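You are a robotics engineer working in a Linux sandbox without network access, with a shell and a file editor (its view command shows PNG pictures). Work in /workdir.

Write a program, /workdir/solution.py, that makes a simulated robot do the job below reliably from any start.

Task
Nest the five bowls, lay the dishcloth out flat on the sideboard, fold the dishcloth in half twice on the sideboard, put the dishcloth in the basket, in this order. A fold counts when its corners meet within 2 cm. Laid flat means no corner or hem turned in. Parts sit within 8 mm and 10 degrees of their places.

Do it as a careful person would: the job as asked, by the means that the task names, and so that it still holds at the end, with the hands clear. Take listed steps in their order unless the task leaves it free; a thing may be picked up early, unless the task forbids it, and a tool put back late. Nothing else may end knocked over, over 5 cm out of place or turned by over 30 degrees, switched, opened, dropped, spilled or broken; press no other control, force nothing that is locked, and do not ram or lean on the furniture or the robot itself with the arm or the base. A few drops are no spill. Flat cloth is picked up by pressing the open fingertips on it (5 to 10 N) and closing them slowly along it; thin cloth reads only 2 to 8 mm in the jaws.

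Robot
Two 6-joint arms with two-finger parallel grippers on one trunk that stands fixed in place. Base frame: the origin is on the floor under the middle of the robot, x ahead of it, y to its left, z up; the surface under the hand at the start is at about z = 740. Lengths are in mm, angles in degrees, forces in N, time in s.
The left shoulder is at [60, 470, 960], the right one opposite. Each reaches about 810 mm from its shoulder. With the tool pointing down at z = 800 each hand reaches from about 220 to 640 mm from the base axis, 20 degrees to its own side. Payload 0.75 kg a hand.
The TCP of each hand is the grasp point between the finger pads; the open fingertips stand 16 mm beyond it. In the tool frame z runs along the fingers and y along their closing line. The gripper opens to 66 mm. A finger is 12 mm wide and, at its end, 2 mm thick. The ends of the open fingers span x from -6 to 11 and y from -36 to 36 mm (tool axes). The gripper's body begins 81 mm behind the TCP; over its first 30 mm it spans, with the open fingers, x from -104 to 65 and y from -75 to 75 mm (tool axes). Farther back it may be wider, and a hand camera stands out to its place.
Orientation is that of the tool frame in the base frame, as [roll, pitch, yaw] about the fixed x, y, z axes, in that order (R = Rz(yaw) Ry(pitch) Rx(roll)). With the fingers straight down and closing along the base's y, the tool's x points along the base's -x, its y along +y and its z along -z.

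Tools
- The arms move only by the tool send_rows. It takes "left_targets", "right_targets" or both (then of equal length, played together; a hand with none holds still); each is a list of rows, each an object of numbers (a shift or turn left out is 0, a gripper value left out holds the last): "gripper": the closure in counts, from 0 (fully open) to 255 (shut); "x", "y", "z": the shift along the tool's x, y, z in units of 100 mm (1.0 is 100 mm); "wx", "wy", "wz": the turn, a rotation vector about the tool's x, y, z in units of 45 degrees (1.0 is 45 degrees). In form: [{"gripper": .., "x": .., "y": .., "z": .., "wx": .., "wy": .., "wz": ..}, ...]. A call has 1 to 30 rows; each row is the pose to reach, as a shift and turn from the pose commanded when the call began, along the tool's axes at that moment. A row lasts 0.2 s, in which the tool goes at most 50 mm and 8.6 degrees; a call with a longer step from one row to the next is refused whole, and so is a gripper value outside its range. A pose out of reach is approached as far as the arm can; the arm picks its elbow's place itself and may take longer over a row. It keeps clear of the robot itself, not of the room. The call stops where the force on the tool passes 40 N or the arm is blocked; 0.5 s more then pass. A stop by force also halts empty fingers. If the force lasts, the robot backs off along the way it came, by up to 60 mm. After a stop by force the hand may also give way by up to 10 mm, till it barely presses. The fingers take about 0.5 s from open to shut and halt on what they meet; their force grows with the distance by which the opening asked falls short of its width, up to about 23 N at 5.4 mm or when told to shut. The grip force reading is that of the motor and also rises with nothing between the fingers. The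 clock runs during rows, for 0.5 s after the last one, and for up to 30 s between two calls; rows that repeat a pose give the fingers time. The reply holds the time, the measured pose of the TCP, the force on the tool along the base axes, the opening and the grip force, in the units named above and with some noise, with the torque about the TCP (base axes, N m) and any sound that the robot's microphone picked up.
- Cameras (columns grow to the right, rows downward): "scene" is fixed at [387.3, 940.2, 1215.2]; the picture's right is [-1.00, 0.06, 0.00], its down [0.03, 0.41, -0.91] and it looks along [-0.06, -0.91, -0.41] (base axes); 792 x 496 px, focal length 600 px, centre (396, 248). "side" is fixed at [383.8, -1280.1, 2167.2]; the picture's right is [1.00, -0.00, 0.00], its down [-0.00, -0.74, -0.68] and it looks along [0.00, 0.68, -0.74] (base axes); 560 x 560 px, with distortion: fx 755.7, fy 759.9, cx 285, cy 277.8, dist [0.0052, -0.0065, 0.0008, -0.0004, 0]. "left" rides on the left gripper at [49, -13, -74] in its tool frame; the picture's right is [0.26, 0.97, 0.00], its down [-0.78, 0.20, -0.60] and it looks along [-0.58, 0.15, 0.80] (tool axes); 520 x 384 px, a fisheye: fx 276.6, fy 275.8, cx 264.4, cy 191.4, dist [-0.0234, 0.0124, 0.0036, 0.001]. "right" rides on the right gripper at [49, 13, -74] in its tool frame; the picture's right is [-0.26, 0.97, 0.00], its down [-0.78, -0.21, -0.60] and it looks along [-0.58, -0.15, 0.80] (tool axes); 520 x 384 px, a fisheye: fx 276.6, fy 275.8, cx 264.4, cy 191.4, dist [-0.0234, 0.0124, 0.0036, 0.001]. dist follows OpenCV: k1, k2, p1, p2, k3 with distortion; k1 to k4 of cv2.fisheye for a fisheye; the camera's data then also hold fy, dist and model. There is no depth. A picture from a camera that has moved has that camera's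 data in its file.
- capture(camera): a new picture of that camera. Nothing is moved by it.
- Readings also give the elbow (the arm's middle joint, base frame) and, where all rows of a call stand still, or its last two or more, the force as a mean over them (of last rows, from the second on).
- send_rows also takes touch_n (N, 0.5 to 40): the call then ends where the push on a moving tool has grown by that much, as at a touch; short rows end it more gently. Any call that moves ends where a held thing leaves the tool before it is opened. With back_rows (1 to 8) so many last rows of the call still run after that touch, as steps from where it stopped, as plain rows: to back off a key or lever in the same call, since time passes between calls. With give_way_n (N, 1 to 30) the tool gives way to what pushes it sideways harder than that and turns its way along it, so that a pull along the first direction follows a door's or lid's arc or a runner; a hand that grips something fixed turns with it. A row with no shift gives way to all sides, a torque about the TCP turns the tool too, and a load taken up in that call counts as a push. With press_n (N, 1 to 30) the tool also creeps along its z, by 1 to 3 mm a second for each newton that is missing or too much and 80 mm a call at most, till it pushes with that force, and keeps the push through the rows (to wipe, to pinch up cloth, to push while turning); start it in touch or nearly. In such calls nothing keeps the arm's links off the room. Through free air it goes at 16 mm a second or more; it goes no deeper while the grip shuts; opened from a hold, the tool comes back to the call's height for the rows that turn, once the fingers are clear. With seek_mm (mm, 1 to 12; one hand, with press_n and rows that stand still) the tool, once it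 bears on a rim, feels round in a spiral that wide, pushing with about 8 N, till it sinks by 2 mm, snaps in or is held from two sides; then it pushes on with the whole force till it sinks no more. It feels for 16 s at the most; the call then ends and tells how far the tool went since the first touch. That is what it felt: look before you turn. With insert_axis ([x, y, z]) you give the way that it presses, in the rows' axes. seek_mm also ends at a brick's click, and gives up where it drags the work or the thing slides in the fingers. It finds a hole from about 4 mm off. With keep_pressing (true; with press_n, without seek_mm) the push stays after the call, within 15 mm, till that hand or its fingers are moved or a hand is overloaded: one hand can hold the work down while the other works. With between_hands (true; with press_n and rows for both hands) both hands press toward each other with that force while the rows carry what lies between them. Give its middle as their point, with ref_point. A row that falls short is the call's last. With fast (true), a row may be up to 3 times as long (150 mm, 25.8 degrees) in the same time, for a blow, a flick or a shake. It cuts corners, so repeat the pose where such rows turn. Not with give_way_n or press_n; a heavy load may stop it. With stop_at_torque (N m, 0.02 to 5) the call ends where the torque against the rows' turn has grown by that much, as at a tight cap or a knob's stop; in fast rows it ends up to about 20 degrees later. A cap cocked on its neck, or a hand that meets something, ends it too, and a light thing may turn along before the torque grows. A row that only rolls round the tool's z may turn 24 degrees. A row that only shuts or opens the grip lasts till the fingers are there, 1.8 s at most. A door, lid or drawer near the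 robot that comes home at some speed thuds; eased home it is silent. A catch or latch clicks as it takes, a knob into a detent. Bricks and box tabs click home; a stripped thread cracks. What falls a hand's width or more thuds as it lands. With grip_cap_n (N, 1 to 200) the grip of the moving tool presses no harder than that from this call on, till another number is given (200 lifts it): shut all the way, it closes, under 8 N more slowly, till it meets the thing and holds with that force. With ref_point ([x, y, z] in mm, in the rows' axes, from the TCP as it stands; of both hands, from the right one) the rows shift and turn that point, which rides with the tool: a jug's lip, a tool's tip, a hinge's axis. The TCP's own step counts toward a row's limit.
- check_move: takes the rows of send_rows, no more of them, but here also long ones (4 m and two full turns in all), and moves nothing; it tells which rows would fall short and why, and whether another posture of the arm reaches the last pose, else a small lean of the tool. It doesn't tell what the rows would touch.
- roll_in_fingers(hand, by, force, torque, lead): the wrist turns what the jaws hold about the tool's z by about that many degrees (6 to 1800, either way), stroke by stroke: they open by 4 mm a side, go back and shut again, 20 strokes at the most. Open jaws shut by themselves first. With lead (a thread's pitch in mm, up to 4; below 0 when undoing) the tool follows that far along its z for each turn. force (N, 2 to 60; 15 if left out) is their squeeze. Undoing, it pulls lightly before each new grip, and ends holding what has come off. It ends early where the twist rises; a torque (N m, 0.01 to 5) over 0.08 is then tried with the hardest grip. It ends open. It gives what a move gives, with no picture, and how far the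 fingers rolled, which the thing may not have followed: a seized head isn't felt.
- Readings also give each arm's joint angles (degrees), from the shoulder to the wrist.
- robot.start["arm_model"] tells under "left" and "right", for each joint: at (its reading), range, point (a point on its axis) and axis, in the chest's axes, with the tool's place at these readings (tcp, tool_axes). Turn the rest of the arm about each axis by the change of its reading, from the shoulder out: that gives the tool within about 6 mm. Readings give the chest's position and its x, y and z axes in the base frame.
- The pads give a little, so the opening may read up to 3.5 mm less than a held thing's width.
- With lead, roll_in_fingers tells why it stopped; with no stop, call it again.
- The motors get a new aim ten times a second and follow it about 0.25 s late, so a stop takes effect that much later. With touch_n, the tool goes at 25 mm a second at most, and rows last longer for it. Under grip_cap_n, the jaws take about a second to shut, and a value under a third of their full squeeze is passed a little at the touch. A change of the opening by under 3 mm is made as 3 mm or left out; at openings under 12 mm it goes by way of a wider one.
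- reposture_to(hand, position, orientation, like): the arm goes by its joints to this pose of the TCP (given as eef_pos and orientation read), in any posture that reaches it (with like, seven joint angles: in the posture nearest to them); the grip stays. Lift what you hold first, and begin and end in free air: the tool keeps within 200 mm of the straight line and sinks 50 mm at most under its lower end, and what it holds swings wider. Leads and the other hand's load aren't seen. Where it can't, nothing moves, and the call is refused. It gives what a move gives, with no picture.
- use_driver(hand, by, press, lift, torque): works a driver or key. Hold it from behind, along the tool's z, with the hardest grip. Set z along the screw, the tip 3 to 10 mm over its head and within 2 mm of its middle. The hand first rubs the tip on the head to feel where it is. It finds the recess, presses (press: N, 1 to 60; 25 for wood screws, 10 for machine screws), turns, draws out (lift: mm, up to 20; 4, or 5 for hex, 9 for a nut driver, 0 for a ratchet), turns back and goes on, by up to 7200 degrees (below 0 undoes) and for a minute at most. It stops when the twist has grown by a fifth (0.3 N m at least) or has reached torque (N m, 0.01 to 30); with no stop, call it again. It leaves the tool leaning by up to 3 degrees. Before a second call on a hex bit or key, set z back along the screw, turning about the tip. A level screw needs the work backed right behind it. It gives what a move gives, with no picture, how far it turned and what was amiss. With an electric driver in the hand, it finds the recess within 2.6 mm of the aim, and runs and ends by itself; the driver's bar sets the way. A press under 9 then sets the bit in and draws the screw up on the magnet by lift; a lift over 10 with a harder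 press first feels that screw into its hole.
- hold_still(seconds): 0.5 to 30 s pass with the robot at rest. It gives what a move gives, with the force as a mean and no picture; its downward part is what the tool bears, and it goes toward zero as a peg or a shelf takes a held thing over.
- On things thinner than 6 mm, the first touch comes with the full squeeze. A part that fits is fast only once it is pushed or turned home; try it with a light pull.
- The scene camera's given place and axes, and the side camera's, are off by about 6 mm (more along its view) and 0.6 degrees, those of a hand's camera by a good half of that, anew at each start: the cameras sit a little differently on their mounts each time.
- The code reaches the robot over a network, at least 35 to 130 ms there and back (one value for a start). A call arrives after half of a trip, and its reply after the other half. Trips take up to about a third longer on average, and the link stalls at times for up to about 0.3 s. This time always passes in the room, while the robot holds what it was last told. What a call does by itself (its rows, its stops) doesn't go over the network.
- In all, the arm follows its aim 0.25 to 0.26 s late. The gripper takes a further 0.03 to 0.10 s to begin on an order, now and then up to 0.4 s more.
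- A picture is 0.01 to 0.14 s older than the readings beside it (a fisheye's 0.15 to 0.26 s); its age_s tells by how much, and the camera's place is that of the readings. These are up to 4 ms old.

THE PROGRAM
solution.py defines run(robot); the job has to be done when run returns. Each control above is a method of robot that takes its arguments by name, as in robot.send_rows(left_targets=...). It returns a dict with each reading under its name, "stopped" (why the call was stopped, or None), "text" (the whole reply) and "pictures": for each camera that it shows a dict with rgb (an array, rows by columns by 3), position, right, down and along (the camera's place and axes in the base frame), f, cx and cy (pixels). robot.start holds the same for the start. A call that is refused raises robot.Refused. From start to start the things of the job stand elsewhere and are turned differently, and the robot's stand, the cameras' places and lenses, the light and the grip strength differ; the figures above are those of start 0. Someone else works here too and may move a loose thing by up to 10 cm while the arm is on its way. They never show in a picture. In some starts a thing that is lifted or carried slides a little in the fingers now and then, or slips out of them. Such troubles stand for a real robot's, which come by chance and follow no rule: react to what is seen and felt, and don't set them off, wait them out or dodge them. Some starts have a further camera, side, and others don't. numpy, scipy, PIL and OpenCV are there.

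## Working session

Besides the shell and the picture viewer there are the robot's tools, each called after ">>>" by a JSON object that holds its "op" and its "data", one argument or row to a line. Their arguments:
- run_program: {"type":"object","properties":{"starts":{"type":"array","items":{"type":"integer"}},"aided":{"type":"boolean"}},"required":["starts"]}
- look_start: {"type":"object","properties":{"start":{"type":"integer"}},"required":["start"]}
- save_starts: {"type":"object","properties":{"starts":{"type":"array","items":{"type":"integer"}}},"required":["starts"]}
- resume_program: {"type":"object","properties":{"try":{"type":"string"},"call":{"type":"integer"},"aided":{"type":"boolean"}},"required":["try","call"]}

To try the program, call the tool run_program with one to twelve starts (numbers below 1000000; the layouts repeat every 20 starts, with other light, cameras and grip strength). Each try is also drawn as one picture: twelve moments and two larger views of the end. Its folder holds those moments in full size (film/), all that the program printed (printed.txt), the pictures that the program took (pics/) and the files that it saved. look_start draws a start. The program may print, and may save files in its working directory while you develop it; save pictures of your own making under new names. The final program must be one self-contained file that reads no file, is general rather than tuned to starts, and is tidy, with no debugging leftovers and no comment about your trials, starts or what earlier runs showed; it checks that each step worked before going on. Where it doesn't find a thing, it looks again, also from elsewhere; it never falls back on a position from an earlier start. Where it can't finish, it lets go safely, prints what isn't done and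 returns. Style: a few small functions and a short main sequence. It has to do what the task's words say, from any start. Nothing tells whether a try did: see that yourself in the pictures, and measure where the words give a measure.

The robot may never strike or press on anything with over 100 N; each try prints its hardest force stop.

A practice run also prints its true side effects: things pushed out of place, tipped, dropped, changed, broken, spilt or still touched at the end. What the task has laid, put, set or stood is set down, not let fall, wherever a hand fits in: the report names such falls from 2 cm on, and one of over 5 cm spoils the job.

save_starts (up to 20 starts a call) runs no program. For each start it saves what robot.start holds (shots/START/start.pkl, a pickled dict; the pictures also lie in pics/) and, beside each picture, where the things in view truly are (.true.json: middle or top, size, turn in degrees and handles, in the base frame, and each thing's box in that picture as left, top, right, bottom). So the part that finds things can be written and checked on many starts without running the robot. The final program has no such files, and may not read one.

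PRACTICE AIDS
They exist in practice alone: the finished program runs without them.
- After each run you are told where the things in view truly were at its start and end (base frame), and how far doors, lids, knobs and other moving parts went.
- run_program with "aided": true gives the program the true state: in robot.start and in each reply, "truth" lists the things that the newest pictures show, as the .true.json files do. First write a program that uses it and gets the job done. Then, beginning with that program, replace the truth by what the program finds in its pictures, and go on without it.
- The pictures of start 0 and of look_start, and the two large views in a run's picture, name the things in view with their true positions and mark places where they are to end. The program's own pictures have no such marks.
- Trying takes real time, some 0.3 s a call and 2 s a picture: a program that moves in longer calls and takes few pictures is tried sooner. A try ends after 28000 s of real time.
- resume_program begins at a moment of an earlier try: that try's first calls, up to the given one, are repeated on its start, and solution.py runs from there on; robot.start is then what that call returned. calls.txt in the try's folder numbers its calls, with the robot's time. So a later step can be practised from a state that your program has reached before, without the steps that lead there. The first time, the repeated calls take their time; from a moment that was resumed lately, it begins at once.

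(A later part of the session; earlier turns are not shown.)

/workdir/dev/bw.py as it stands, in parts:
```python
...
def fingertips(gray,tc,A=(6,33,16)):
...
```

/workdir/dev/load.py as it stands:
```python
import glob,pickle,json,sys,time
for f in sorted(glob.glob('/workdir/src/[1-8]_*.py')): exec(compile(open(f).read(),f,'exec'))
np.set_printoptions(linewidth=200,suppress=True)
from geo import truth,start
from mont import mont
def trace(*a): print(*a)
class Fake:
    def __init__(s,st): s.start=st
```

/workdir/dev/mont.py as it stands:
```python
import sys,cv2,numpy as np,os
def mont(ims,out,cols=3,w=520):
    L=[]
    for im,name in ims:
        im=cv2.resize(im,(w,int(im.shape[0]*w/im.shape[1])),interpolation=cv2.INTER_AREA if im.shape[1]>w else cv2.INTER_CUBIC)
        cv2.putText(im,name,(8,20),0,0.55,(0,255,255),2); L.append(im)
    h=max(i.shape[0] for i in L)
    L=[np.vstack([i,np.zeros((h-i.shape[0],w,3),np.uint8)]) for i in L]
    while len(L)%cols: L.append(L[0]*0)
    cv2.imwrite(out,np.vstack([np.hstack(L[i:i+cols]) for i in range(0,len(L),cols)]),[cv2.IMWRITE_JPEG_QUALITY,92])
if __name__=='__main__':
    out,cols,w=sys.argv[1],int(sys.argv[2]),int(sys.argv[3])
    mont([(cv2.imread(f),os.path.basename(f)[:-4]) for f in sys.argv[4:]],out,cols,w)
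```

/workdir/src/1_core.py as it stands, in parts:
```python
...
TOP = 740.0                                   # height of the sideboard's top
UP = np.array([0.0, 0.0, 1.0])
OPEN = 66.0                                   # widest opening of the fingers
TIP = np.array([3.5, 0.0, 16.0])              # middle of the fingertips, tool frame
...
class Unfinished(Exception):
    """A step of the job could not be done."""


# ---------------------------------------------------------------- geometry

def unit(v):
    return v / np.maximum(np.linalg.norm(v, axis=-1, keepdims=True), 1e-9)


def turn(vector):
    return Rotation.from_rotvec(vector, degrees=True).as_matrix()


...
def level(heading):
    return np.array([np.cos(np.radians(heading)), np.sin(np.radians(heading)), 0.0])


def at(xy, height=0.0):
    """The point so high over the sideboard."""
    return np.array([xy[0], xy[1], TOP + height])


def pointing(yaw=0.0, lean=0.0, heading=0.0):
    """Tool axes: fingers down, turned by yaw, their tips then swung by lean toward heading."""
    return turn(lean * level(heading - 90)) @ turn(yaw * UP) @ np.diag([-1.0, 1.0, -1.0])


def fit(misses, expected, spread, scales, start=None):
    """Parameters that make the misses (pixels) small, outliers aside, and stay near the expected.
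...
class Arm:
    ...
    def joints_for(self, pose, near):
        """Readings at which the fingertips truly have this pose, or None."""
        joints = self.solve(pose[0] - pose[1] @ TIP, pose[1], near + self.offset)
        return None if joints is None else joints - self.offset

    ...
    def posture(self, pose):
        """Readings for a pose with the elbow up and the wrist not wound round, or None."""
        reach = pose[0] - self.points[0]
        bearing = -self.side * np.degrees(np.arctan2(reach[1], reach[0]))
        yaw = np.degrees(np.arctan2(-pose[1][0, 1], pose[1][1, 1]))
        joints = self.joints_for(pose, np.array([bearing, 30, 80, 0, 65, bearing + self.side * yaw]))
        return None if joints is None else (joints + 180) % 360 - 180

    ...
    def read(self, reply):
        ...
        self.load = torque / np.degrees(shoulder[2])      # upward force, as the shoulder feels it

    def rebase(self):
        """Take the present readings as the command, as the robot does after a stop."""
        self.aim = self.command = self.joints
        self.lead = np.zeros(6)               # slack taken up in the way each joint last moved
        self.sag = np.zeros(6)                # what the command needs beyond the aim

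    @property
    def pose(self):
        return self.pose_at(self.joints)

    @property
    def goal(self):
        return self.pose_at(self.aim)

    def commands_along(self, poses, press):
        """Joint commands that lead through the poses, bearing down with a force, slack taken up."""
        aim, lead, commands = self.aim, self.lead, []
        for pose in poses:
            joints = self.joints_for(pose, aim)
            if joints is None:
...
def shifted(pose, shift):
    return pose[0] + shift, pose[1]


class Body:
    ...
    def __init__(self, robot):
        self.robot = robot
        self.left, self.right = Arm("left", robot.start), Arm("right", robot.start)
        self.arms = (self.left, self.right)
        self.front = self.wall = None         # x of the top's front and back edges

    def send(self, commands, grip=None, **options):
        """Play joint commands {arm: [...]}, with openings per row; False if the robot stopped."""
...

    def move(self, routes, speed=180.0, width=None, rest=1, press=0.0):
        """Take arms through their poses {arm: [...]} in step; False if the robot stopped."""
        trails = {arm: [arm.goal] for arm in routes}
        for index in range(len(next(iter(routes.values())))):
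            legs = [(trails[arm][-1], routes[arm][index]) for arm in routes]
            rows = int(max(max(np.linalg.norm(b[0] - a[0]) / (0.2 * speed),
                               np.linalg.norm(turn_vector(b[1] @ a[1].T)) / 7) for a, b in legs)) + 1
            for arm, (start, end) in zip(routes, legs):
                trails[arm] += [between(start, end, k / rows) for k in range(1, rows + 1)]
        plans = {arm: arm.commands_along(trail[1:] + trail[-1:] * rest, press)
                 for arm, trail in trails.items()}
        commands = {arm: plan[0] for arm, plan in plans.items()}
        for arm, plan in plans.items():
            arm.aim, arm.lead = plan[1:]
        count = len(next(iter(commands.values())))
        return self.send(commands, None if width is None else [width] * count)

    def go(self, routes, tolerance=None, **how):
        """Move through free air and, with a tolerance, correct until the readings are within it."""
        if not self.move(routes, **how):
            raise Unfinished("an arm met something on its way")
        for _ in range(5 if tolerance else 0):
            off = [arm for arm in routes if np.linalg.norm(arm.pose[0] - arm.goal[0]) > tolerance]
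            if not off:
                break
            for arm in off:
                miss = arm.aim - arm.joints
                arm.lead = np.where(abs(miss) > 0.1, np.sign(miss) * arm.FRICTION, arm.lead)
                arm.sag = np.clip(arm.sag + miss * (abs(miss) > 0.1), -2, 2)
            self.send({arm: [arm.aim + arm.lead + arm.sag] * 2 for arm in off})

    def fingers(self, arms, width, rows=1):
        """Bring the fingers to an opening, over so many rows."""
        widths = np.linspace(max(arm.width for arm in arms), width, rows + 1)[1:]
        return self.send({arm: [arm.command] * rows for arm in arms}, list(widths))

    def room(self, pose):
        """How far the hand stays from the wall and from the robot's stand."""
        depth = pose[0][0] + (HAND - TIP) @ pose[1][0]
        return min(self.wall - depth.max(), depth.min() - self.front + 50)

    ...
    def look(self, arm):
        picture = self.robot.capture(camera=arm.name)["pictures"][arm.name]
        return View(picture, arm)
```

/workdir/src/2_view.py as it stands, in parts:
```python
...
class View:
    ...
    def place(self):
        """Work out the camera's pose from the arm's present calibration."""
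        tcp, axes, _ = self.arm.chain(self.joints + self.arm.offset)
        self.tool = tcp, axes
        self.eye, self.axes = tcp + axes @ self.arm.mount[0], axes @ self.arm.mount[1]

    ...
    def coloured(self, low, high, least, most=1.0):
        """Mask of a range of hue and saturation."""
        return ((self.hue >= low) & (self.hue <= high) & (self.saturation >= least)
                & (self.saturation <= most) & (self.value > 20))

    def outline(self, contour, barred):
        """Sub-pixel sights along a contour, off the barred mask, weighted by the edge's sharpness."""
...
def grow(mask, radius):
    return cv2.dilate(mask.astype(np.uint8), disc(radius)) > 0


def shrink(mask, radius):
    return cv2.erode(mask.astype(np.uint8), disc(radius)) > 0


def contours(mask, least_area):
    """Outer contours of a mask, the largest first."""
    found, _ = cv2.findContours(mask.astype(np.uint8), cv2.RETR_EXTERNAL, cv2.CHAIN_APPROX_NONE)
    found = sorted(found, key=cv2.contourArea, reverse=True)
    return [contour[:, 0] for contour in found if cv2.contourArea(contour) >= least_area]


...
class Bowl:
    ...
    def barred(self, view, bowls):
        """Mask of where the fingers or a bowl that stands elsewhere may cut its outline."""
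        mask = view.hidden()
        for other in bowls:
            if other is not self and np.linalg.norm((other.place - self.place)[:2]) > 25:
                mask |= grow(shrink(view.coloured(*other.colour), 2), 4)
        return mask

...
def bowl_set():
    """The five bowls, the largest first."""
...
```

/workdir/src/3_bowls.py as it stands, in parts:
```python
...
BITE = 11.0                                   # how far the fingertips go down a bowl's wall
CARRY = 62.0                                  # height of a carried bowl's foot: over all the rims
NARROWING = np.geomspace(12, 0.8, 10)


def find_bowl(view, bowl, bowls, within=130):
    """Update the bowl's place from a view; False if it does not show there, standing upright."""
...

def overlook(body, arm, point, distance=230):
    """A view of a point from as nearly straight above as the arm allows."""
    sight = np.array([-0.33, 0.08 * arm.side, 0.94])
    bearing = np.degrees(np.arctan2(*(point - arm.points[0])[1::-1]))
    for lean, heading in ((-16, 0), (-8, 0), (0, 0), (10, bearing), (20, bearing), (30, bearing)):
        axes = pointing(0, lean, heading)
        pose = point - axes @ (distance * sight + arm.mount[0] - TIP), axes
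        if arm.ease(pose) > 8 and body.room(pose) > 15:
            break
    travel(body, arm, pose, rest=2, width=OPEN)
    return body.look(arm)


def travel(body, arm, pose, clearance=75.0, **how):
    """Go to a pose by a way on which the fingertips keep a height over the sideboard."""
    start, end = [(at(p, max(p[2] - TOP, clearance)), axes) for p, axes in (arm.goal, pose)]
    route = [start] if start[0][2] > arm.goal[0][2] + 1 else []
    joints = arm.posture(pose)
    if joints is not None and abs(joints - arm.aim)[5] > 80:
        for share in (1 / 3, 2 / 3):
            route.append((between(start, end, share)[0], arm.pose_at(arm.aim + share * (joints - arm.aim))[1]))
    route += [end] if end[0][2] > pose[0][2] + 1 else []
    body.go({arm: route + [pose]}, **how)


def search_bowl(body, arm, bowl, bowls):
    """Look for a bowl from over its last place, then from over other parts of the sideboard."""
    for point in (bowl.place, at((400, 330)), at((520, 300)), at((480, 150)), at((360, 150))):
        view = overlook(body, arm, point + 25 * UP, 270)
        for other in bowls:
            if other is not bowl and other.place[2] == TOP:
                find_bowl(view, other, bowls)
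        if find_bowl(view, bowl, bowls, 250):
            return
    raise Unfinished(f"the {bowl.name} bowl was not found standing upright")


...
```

View /workdir/v/a.jpg

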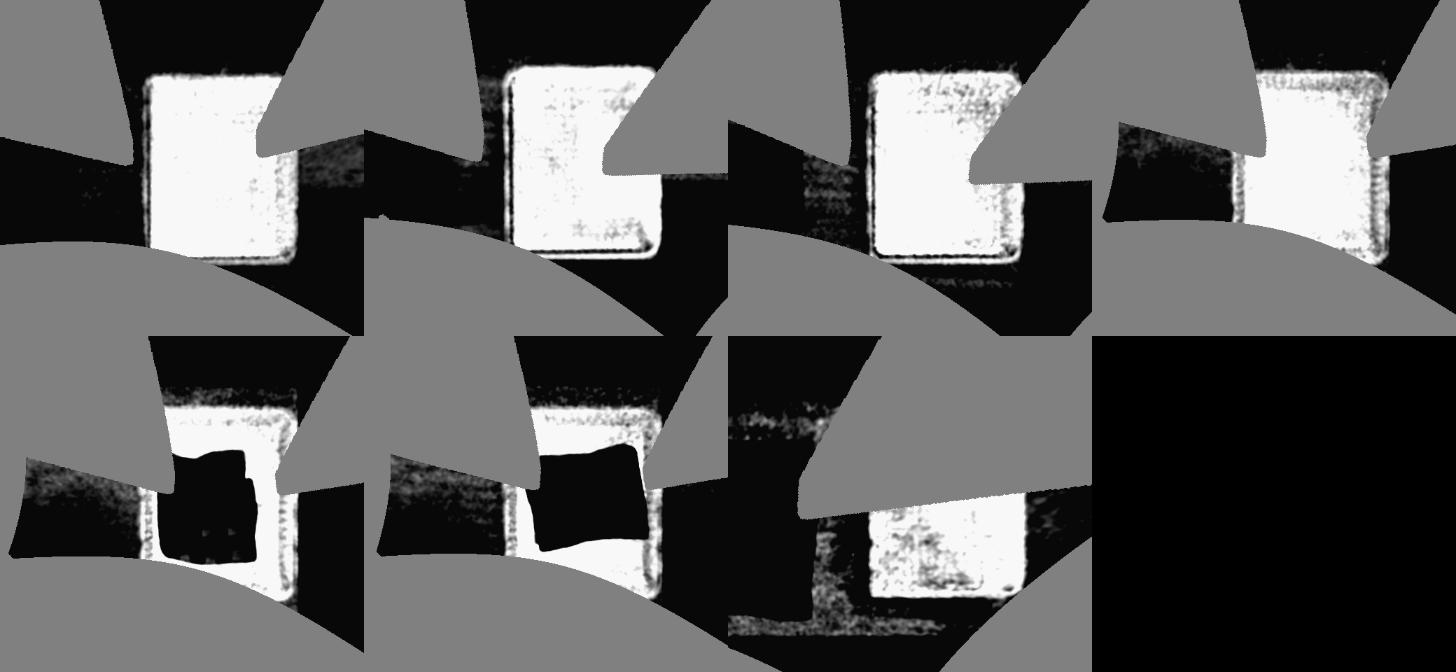

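```bash
cd /workdir && mkdir -p old && cp -r src old/src_068 && python3 - <<'E'
import re
p='src/1_core.py'; s=open(p).read()
s=s.replace('''    """A step of the job could not be done."""
''','''    """A step of the job could not be done."""


class Mishap(Unfinished):
    """A try at a step went wrong; it may be made again."""
''')
s=s.replace('''def at(xy, height=0.0):''','''def bearing(vector):
    return np.degrees(np.arctan2(vector[1], vector[0]))


def apart(a, b):
    """Distance between two points, seen from above."""
    return np.linalg.norm(a[:2] - b[:2])


def at(xy, height=0.0):''')
s=s.replace('''        reach = pose[0] - self.points[0]
        bearing = -self.side * np.degrees(np.arctan2(reach[1], reach[0]))
        yaw = np.degrees(np.arctan2(-pose[1][0, 1], pose[1][1, 1]))
        joints = self.joints_for(pose, np.array([bearing, 30, 80, 0, 65, bearing + self.side * yaw]))
''','''        swing = -self.side * bearing(pose[0] - self.points[0])
        yaw = bearing(np.cross(pose[1][:, 1], UP))
        joints = self.joints_for(pose, np.array([swing, 30, 80, 0, 65, swing + self.side * yaw]))
''')
s=s.replace('''        self.front = self.wall = None         # x of the top's front and back edges
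''','''        self.front = self.wall = None         # x of the top's front and back edges
        self.bowls = bowl_set()
''')
s=s.replace('''    def move(self, routes, speed=180.0, width=None, rest=1, press=0.0):''','''    def move(self, routes, speed=180.0, width=None, rest=1, press=0.0, **options):''')
s=s.replace('''None if width is None else [width] * count)''','''None if width is None else [width] * count, **options)''')
s=s.replace('''raise Unfinished("an arm met something on its way")''','''raise Mishap("an arm was stopped on its way")''')
s=s.replace('''    @property
    def goal(self):''','''    @property
    def holding(self):
        return 0.8 < self.width < 8

    @property
    def goal(self):''')
open(p,'w').write(s)

p='src/3_bowls.py'; s=open(p).read()
s=s.replace('''    bearing = np.degrees(np.arctan2(*(point - arm.points[0])[1::-1]))
    for lean, heading in ((-16, 0), (-8, 0), (0, 0), (10, bearing), (20, bearing), (30, bearing)):''','''    away = bearing(point - arm.points[0])
    for lean, heading in ((-16, 0), (-8, 0), (0, 0), (10, away), (20, away), (30, away), (40, away)):''')
a=s.index('def search_bowl'); 
s=s[:a]+'''def search_bowl(body, bowl):
    """Look for a bowl from over its last place, then from over other parts of the sideboard."""
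    bowl.place = at(bowl.place)
    for point in (bowl.place, at((400, 330)), at((520, 300)), at((480, 150)), at((360, 150))):
        view = overlook(body, body.left, point + 25 * UP, 270)
        for other in body.bowls:
            if other is not bowl and other.place[2] == TOP:
                find_bowl(view, other, body.bowls)
        if find_bowl(view, bowl, body.bowls, 250):
            return
    raise Unfinished(f"the {bowl.name} bowl was not found standing upright")


def rim_grip(bowl, foot, side, flip, lean):
    """Pose of the fingers astride the bowl's wall, at the heading that side names."""
    out = level(side)
    down, across = -unit(UP + bowl.flare * out), flip * unit(out - bowl.flare * UP)
    axes = np.column_stack([np.cross(across, down), across, down]) @ turn([0, lean, 0])
    return foot + UP * (bowl.height - BITE) + out * (bowl.rim - 1.3 - bowl.flare * BITE), axes


def grip_cost(body, bowl, foot, side, flip, lean):
    """How awkward a grip is for the left arm."""
    pose = rim_grip(bowl, foot, side, flip, lean)
    facing = abs(bearing(-pose[1][:, 0]))
    if body.room(pose) < 8 or facing > 125:
        return np.inf
    ease = min(body.left.ease(pose), body.left.ease(shifted(pose, CARRY * UP)))
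    return (np.inf if ease < 0 else max(0, 25 - ease) + max(0, 30 - body.room(pose))
            + 0.2 * abs(lean) + 0.02 * facing)


def plan_grip(body, bowl):
    """Choose a grip (side, flip, lean) that suits both the bowl's place and the nest's."""
    def crowding(side):
        finger = bowl.place + level(side) * (bowl.rim + 12)
        gap = min(apart(other.place, finger) - other.rim for other in body.bowls if other is not bowl)
        return 3 * max(0, 22 - gap)

    plans, sides = [], range(0, 360, 15)
    for flip in (-1, 1):
        for lean in (0, -12, 12, -24, 24):
            puts = np.array([grip_cost(body, bowl, body.bowls[0].place, side, flip, lean) for side in sides])
            for side in sides:
                cost = grip_cost(body, bowl, bowl.place, side, flip, lean) + crowding(side)
                plans.append((cost + (puts + swing_cost(np.array(sides) - side)).min(), side, flip, lean))
    if not np.isfinite(min(plans)[0]):
        raise Unfinished(f"the {bowl.name} bowl is out of reach")
    return min(plans)[1:]


def swing_cost(degrees):
    swing = abs((degrees + 180) % 360 - 180)
    return np.where(swing <= 90, 0.05 * swing, np.inf)


def held_pose(view, bowl, bowls, grip):
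    """Foot and axes of a held bowl as seen from the fingertips."""
    tip, axes = view.tool[0] + view.tool[1] @ TIP, view.tool[1]
    gripped = rim_grip(bowl, np.zeros(3), *grip)

    def hanging(x):
        spin = turn(x[3:]) @ gripped[1].T
        return x[:3] - spin @ gripped[0], spin

    def misses(x):
        foot, spin = hanging(x)
        return bowl.misses(view, sights, tip + axes @ foot, axes @ spin)

    x = np.zeros(6)
    contour = contours(shrink(grow(view.coloured(*bowl.colour), 1), 1), 1500)
    if contour:
        sights, weights = view.outline(np.vstack(contour[:2]), bowl.barred(view, bowls))
        if len(sights) >= 15:
            x = fit(lambda x: misses(x) * weights, x, (1, 0.4, 2, 1.5, 6, 1.5), 2 * NARROWING)
            trace("held", bowl.name, x.round(1), len(sights), (abs(misses(x)) < 3).mean().round(2))
    return hanging(x)


def pick_bowl(body, bowl):
    """Line up over a bowl, take it by its rim and lift it; the grip that holds it."""
    arm = body.left
    for _ in range(5):
        planned, grip = bowl.place, plan_grip(body, bowl)
        lift = UP * (68 + BITE - bowl.height)
        travel(body, arm, shifted(rim_grip(bowl, planned, *grip), lift), width=OPEN, tolerance=2.5, rest=2)
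        if not find_bowl(body.look(arm), bowl, body.bowls):
            search_bowl(body, bowl)
        elif apart(bowl.place, planned) < 12:
            break
        trace("MOVED", bowl.name, planned.round(), bowl.place.round())
    else:
        raise Unfinished(f"the {bowl.name} bowl could not be lined up")
    trace("pick", bowl.name, bowl.place.round(1), (bowl.place - planned).round(1), grip)
    pose = rim_grip(bowl, bowl.place, *grip)
    body.fingers([arm], 22)
    body.go({arm: [shifted(pose, 22 * unit(UP + bowl.flare * level(grip[0]))), pose]}, speed=70, tolerance=1.2)
    body.fingers([arm], 0, rows=4)
    carry(body, [{arm: shifted(pose, CARRY * UP)}], speed=90)
    return grip


def follow_nest(body, view):
    """If a view shows that the nest has been moved, note its new place and return True."""
    base = body.bowls[0]
    before = base.place
    if not find_bowl(view, base, body.bowls) or apart(base.place, before) < 10:
        trace("watch", (base.place - before).round(1))
        base.place = before
        return False
    trace("NEST MOVED", before.round(), base.place.round())
    for bowl in body.bowls[1:]:
        if bowl.place[2] > TOP:
            bowl.place = bowl.place + base.place - before
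    return True


def lower_into_nest(body, bowl, grip):
    """Carry the held bowl over the nest, which the other hand's camera watches, and set it in."""
    arm, base, host = body.left, body.bowls[0], body.bowls[body.bowls.index(bowl) - 1]
    for _ in range(4):
        put = min(range(0, 360, 15), key=lambda side: (
            grip_cost(body, bowl, base.place, side, *grip[1:]) + swing_cost(side - grip[0])))
        carry(body, [{arm: rim_grip(bowl, at(base.place, CARRY), put, *grip[1:])}], speed=130, tolerance=2)
        if not follow_nest(body, body.look(body.right)):
            break
    foot, upright = held_pose(body.look(arm), bowl, body.bowls, grip)
    tilt = np.cross(arm.goal[1] @ upright[:, 2], UP)
    axes = turn(unit(tilt) * np.degrees(np.arcsin(np.linalg.norm(tilt)))) @ arm.goal[1]
    seat = base.height - bowl.height

    def station(height):
        return {arm: (at((host.place + base.place) / 2, height) - axes @ foot, axes)}

    carry(body, [station(CARRY), station(seat + 22)], speed=80, tolerance=1.2)
    body.go({arm: [station(seat + 5)[arm]]}, speed=40)
    body.go({arm: [shifted(arm.goal, -2 * level(put))]}, width=8, rest=3)
    body.go({arm: [shifted(arm.goal, 25 * unit(UP + bowl.flare * level(put)))]}, speed=60, rest=0)


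def is_nested(body, bowl):
    """Look whether the bowl sits upright in the middle of the nest."""
    base, before = body.bowls[0], bowl.place
    for distance in (190, 250):
        view = overlook(body, body.left, at(base.place, 50), distance)
        bowl.place = at(base.place, base.height - bowl.height)
        if find_bowl(view, bowl, body.bowls, 60) and apart(bowl.place, base.place) < 9:
            trace("nested", bowl.name, (bowl.place - base.place).round(1))
            return True
        trace("NOT NESTED", bowl.name, (bowl.place - base.place).round(1))
        bowl.place = before
        follow_nest(body, view)
    return False


def nest_bowls(body):
    travel(body, body.right, WATCH)
    for bowl in body.bowls[1:]:
        for _ in range(4):
            try:
                lower_into_nest(body, bowl, pick_bowl(body, bowl))
            except Mishap as why:
                trace("MISHAP", why)
                bowl.place = at(body.left.pose[0])
                let_go(body, [body.left])
            if is_nested(body, bowl):
                break
            search_bowl(body, bowl)
        else:
            raise Unfinished(f"the {bowl.name} bowl could not be nested")


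def make_room(body):
    """Push the nest to the left, cradled between the open fingertips, till the cloth has room."""
    arm, base = body.left, body.bowls[0]

    def cradle(foot_y, height):
        return at((base.place[0], foot_y - 44), height), pointing(90, 24, 90)

    for _ in range(3):
        if base.place[1] > NEST_Y - 25:
            return
        travel(body, arm, cradle(base.place[1] - 22, 75), width=OPEN, rest=2)
        if follow_nest(body, body.look(arm)):
            continue
        body.go({arm: [cradle(base.place[1] - 16, 18)]}, speed=70, tolerance=2)
        body.go({arm: [cradle(NEST_Y, 18)]}, speed=40, rest=2)
        body.go({arm: [cradle(NEST_Y - 20, 22), cradle(NEST_Y - 25, 80)]}, speed=70)
        view = overlook(body, arm, at((base.place[0], NEST_Y), 50), 250)
        for bowl in body.bowls:
            bowl.place = np.array([bowl.place[0], NEST_Y, bowl.place[2]])
        follow_nest(body, view)
    raise Unfinished("the nest could not be pushed aside to make room for the cloth")


'''
s=s.replace('''NARROWING = np.geomspace(12, 0.8, 10)
''','''NARROWING = np.geomspace(12, 0.8, 10)
WATCH = at((380, -90), 170), pointing(90, 32, 90)     # from here the right hand sees the bowls
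NEST_Y = 320.0                                # with the nest this far left, the cloth can be spread
''')
# move the general ways to their own section
a=s.index('def overlook'); b=s.index('def search_bowl'); ways=s[a:b]; s=s[:a]+s[b:]
open(p,'w').write(s)
open('src/1z_ways.py','w').write('''
# ---------------------------------------------------------------- ways of the hands

'''+ways[ways.index('def travel'):]+ways[:ways.index('def travel')]+'''def carry(body, stations, speed=70, tolerance=None):
    """Take what the hands hold through the stations, each a pose for every hand."""
    for station in stations:
        routes = {arm: [pose] for arm, pose in station.items()}
        for _ in range(3):
            arrived = body.move(routes, speed, rest=int(station is stations[-1]))
            if not all(arm.holding for arm in station):
                raise Mishap("the fingers lost their hold")
            if arrived:
                break
        else:
            raise Mishap("an arm was stopped on its way")
    if tolerance:
        body.go(routes, tolerance=tolerance)


def let_go(body, arms):
    """Set down whatever these hands hold, open them and raise them clear."""
    holding = [arm for arm in arms if arm.holding]
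    if holding:
        body.move({arm: [(at(arm.pose[0], 18), arm.pose[1])] for arm in holding}, speed=60, touch_n=10)
        body.fingers(holding, 12)
    body.move({arm: [(at(arm.pose[0], max(85, arm.pose[0][2] - TOP)), arm.pose[1])] for arm in arms}, speed=70)
    body.fingers(arms, OPEN)


''')
E
sed -i 's/\[1-8\]_\*/[1-8]*_*/' dev/load.py; grep -n "bearing" src/2_view.py src/3_bowls.py | head; sed -n 1,45p src/1z_ways.py
```

```text
src/3_bowls.py:55:    facing = abs(bearing(-pose[1][:, 0]))

# ---------------------------------------------------------------- ways of the hands

def travel(body, arm, pose, clearance=75.0, **how):
    """Go to a pose by a way on which the fingertips keep a height over the sideboard."""
    start, end = [(at(p, max(p[2] - TOP, clearance)), axes) for p, axes in (arm.goal, pose)]
    route = [start] if start[0][2] > arm.goal[0][2] + 1 else []
    joints = arm.posture(pose)
    if joints is not None and abs(joints - arm.aim)[5] > 80:
        for share in (1 / 3, 2 / 3):
            route.append((between(start, end, share)[0], arm.pose_at(arm.aim + share * (joints - arm.aim))[1]))
    route += [end] if end[0][2] > pose[0][2] + 1 else []
    body.go({arm: route + [pose]}, **how)


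def overlook(body, arm, point, distance=230):
    """A view of a point from as nearly straight above as the arm allows."""
    sight = np.array([-0.33, 0.08 * arm.side, 0.94])
    away = bearing(point - arm.points[0])
    for lean, heading in ((-16, 0), (-8, 0), (0, 0), (10, away), (20, away), (30, away), (40, away)):
        axes = pointing(0, lean, heading)
        pose = point - axes @ (distance * sight + arm.mount[0] - TIP), axes
        if arm.ease(pose) > 8 and body.room(pose) > 15:
            break
    travel(body, arm, pose, rest=2, width=OPEN)
    return body.look(arm)


def carry(body, stations, speed=70, tolerance=None):
    """Take what the hands hold through the stations, each a pose for every hand."""
    for station in stations:
        routes = {arm: [pose] for arm, pose in station.items()}
        for _ in range(3):
            arrived = body.move(routes, speed, rest=int(station is stations[-1]))
            if not all(arm.holding for arm in station):
                raise Mishap("the fingers lost their hold")
            if arrived:
                break
        else:
            raise Mishap("an arm was stopped on its way")
    if tolerance:
        body.go(routes, tolerance=tolerance)


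def let_go(body, arms):
```

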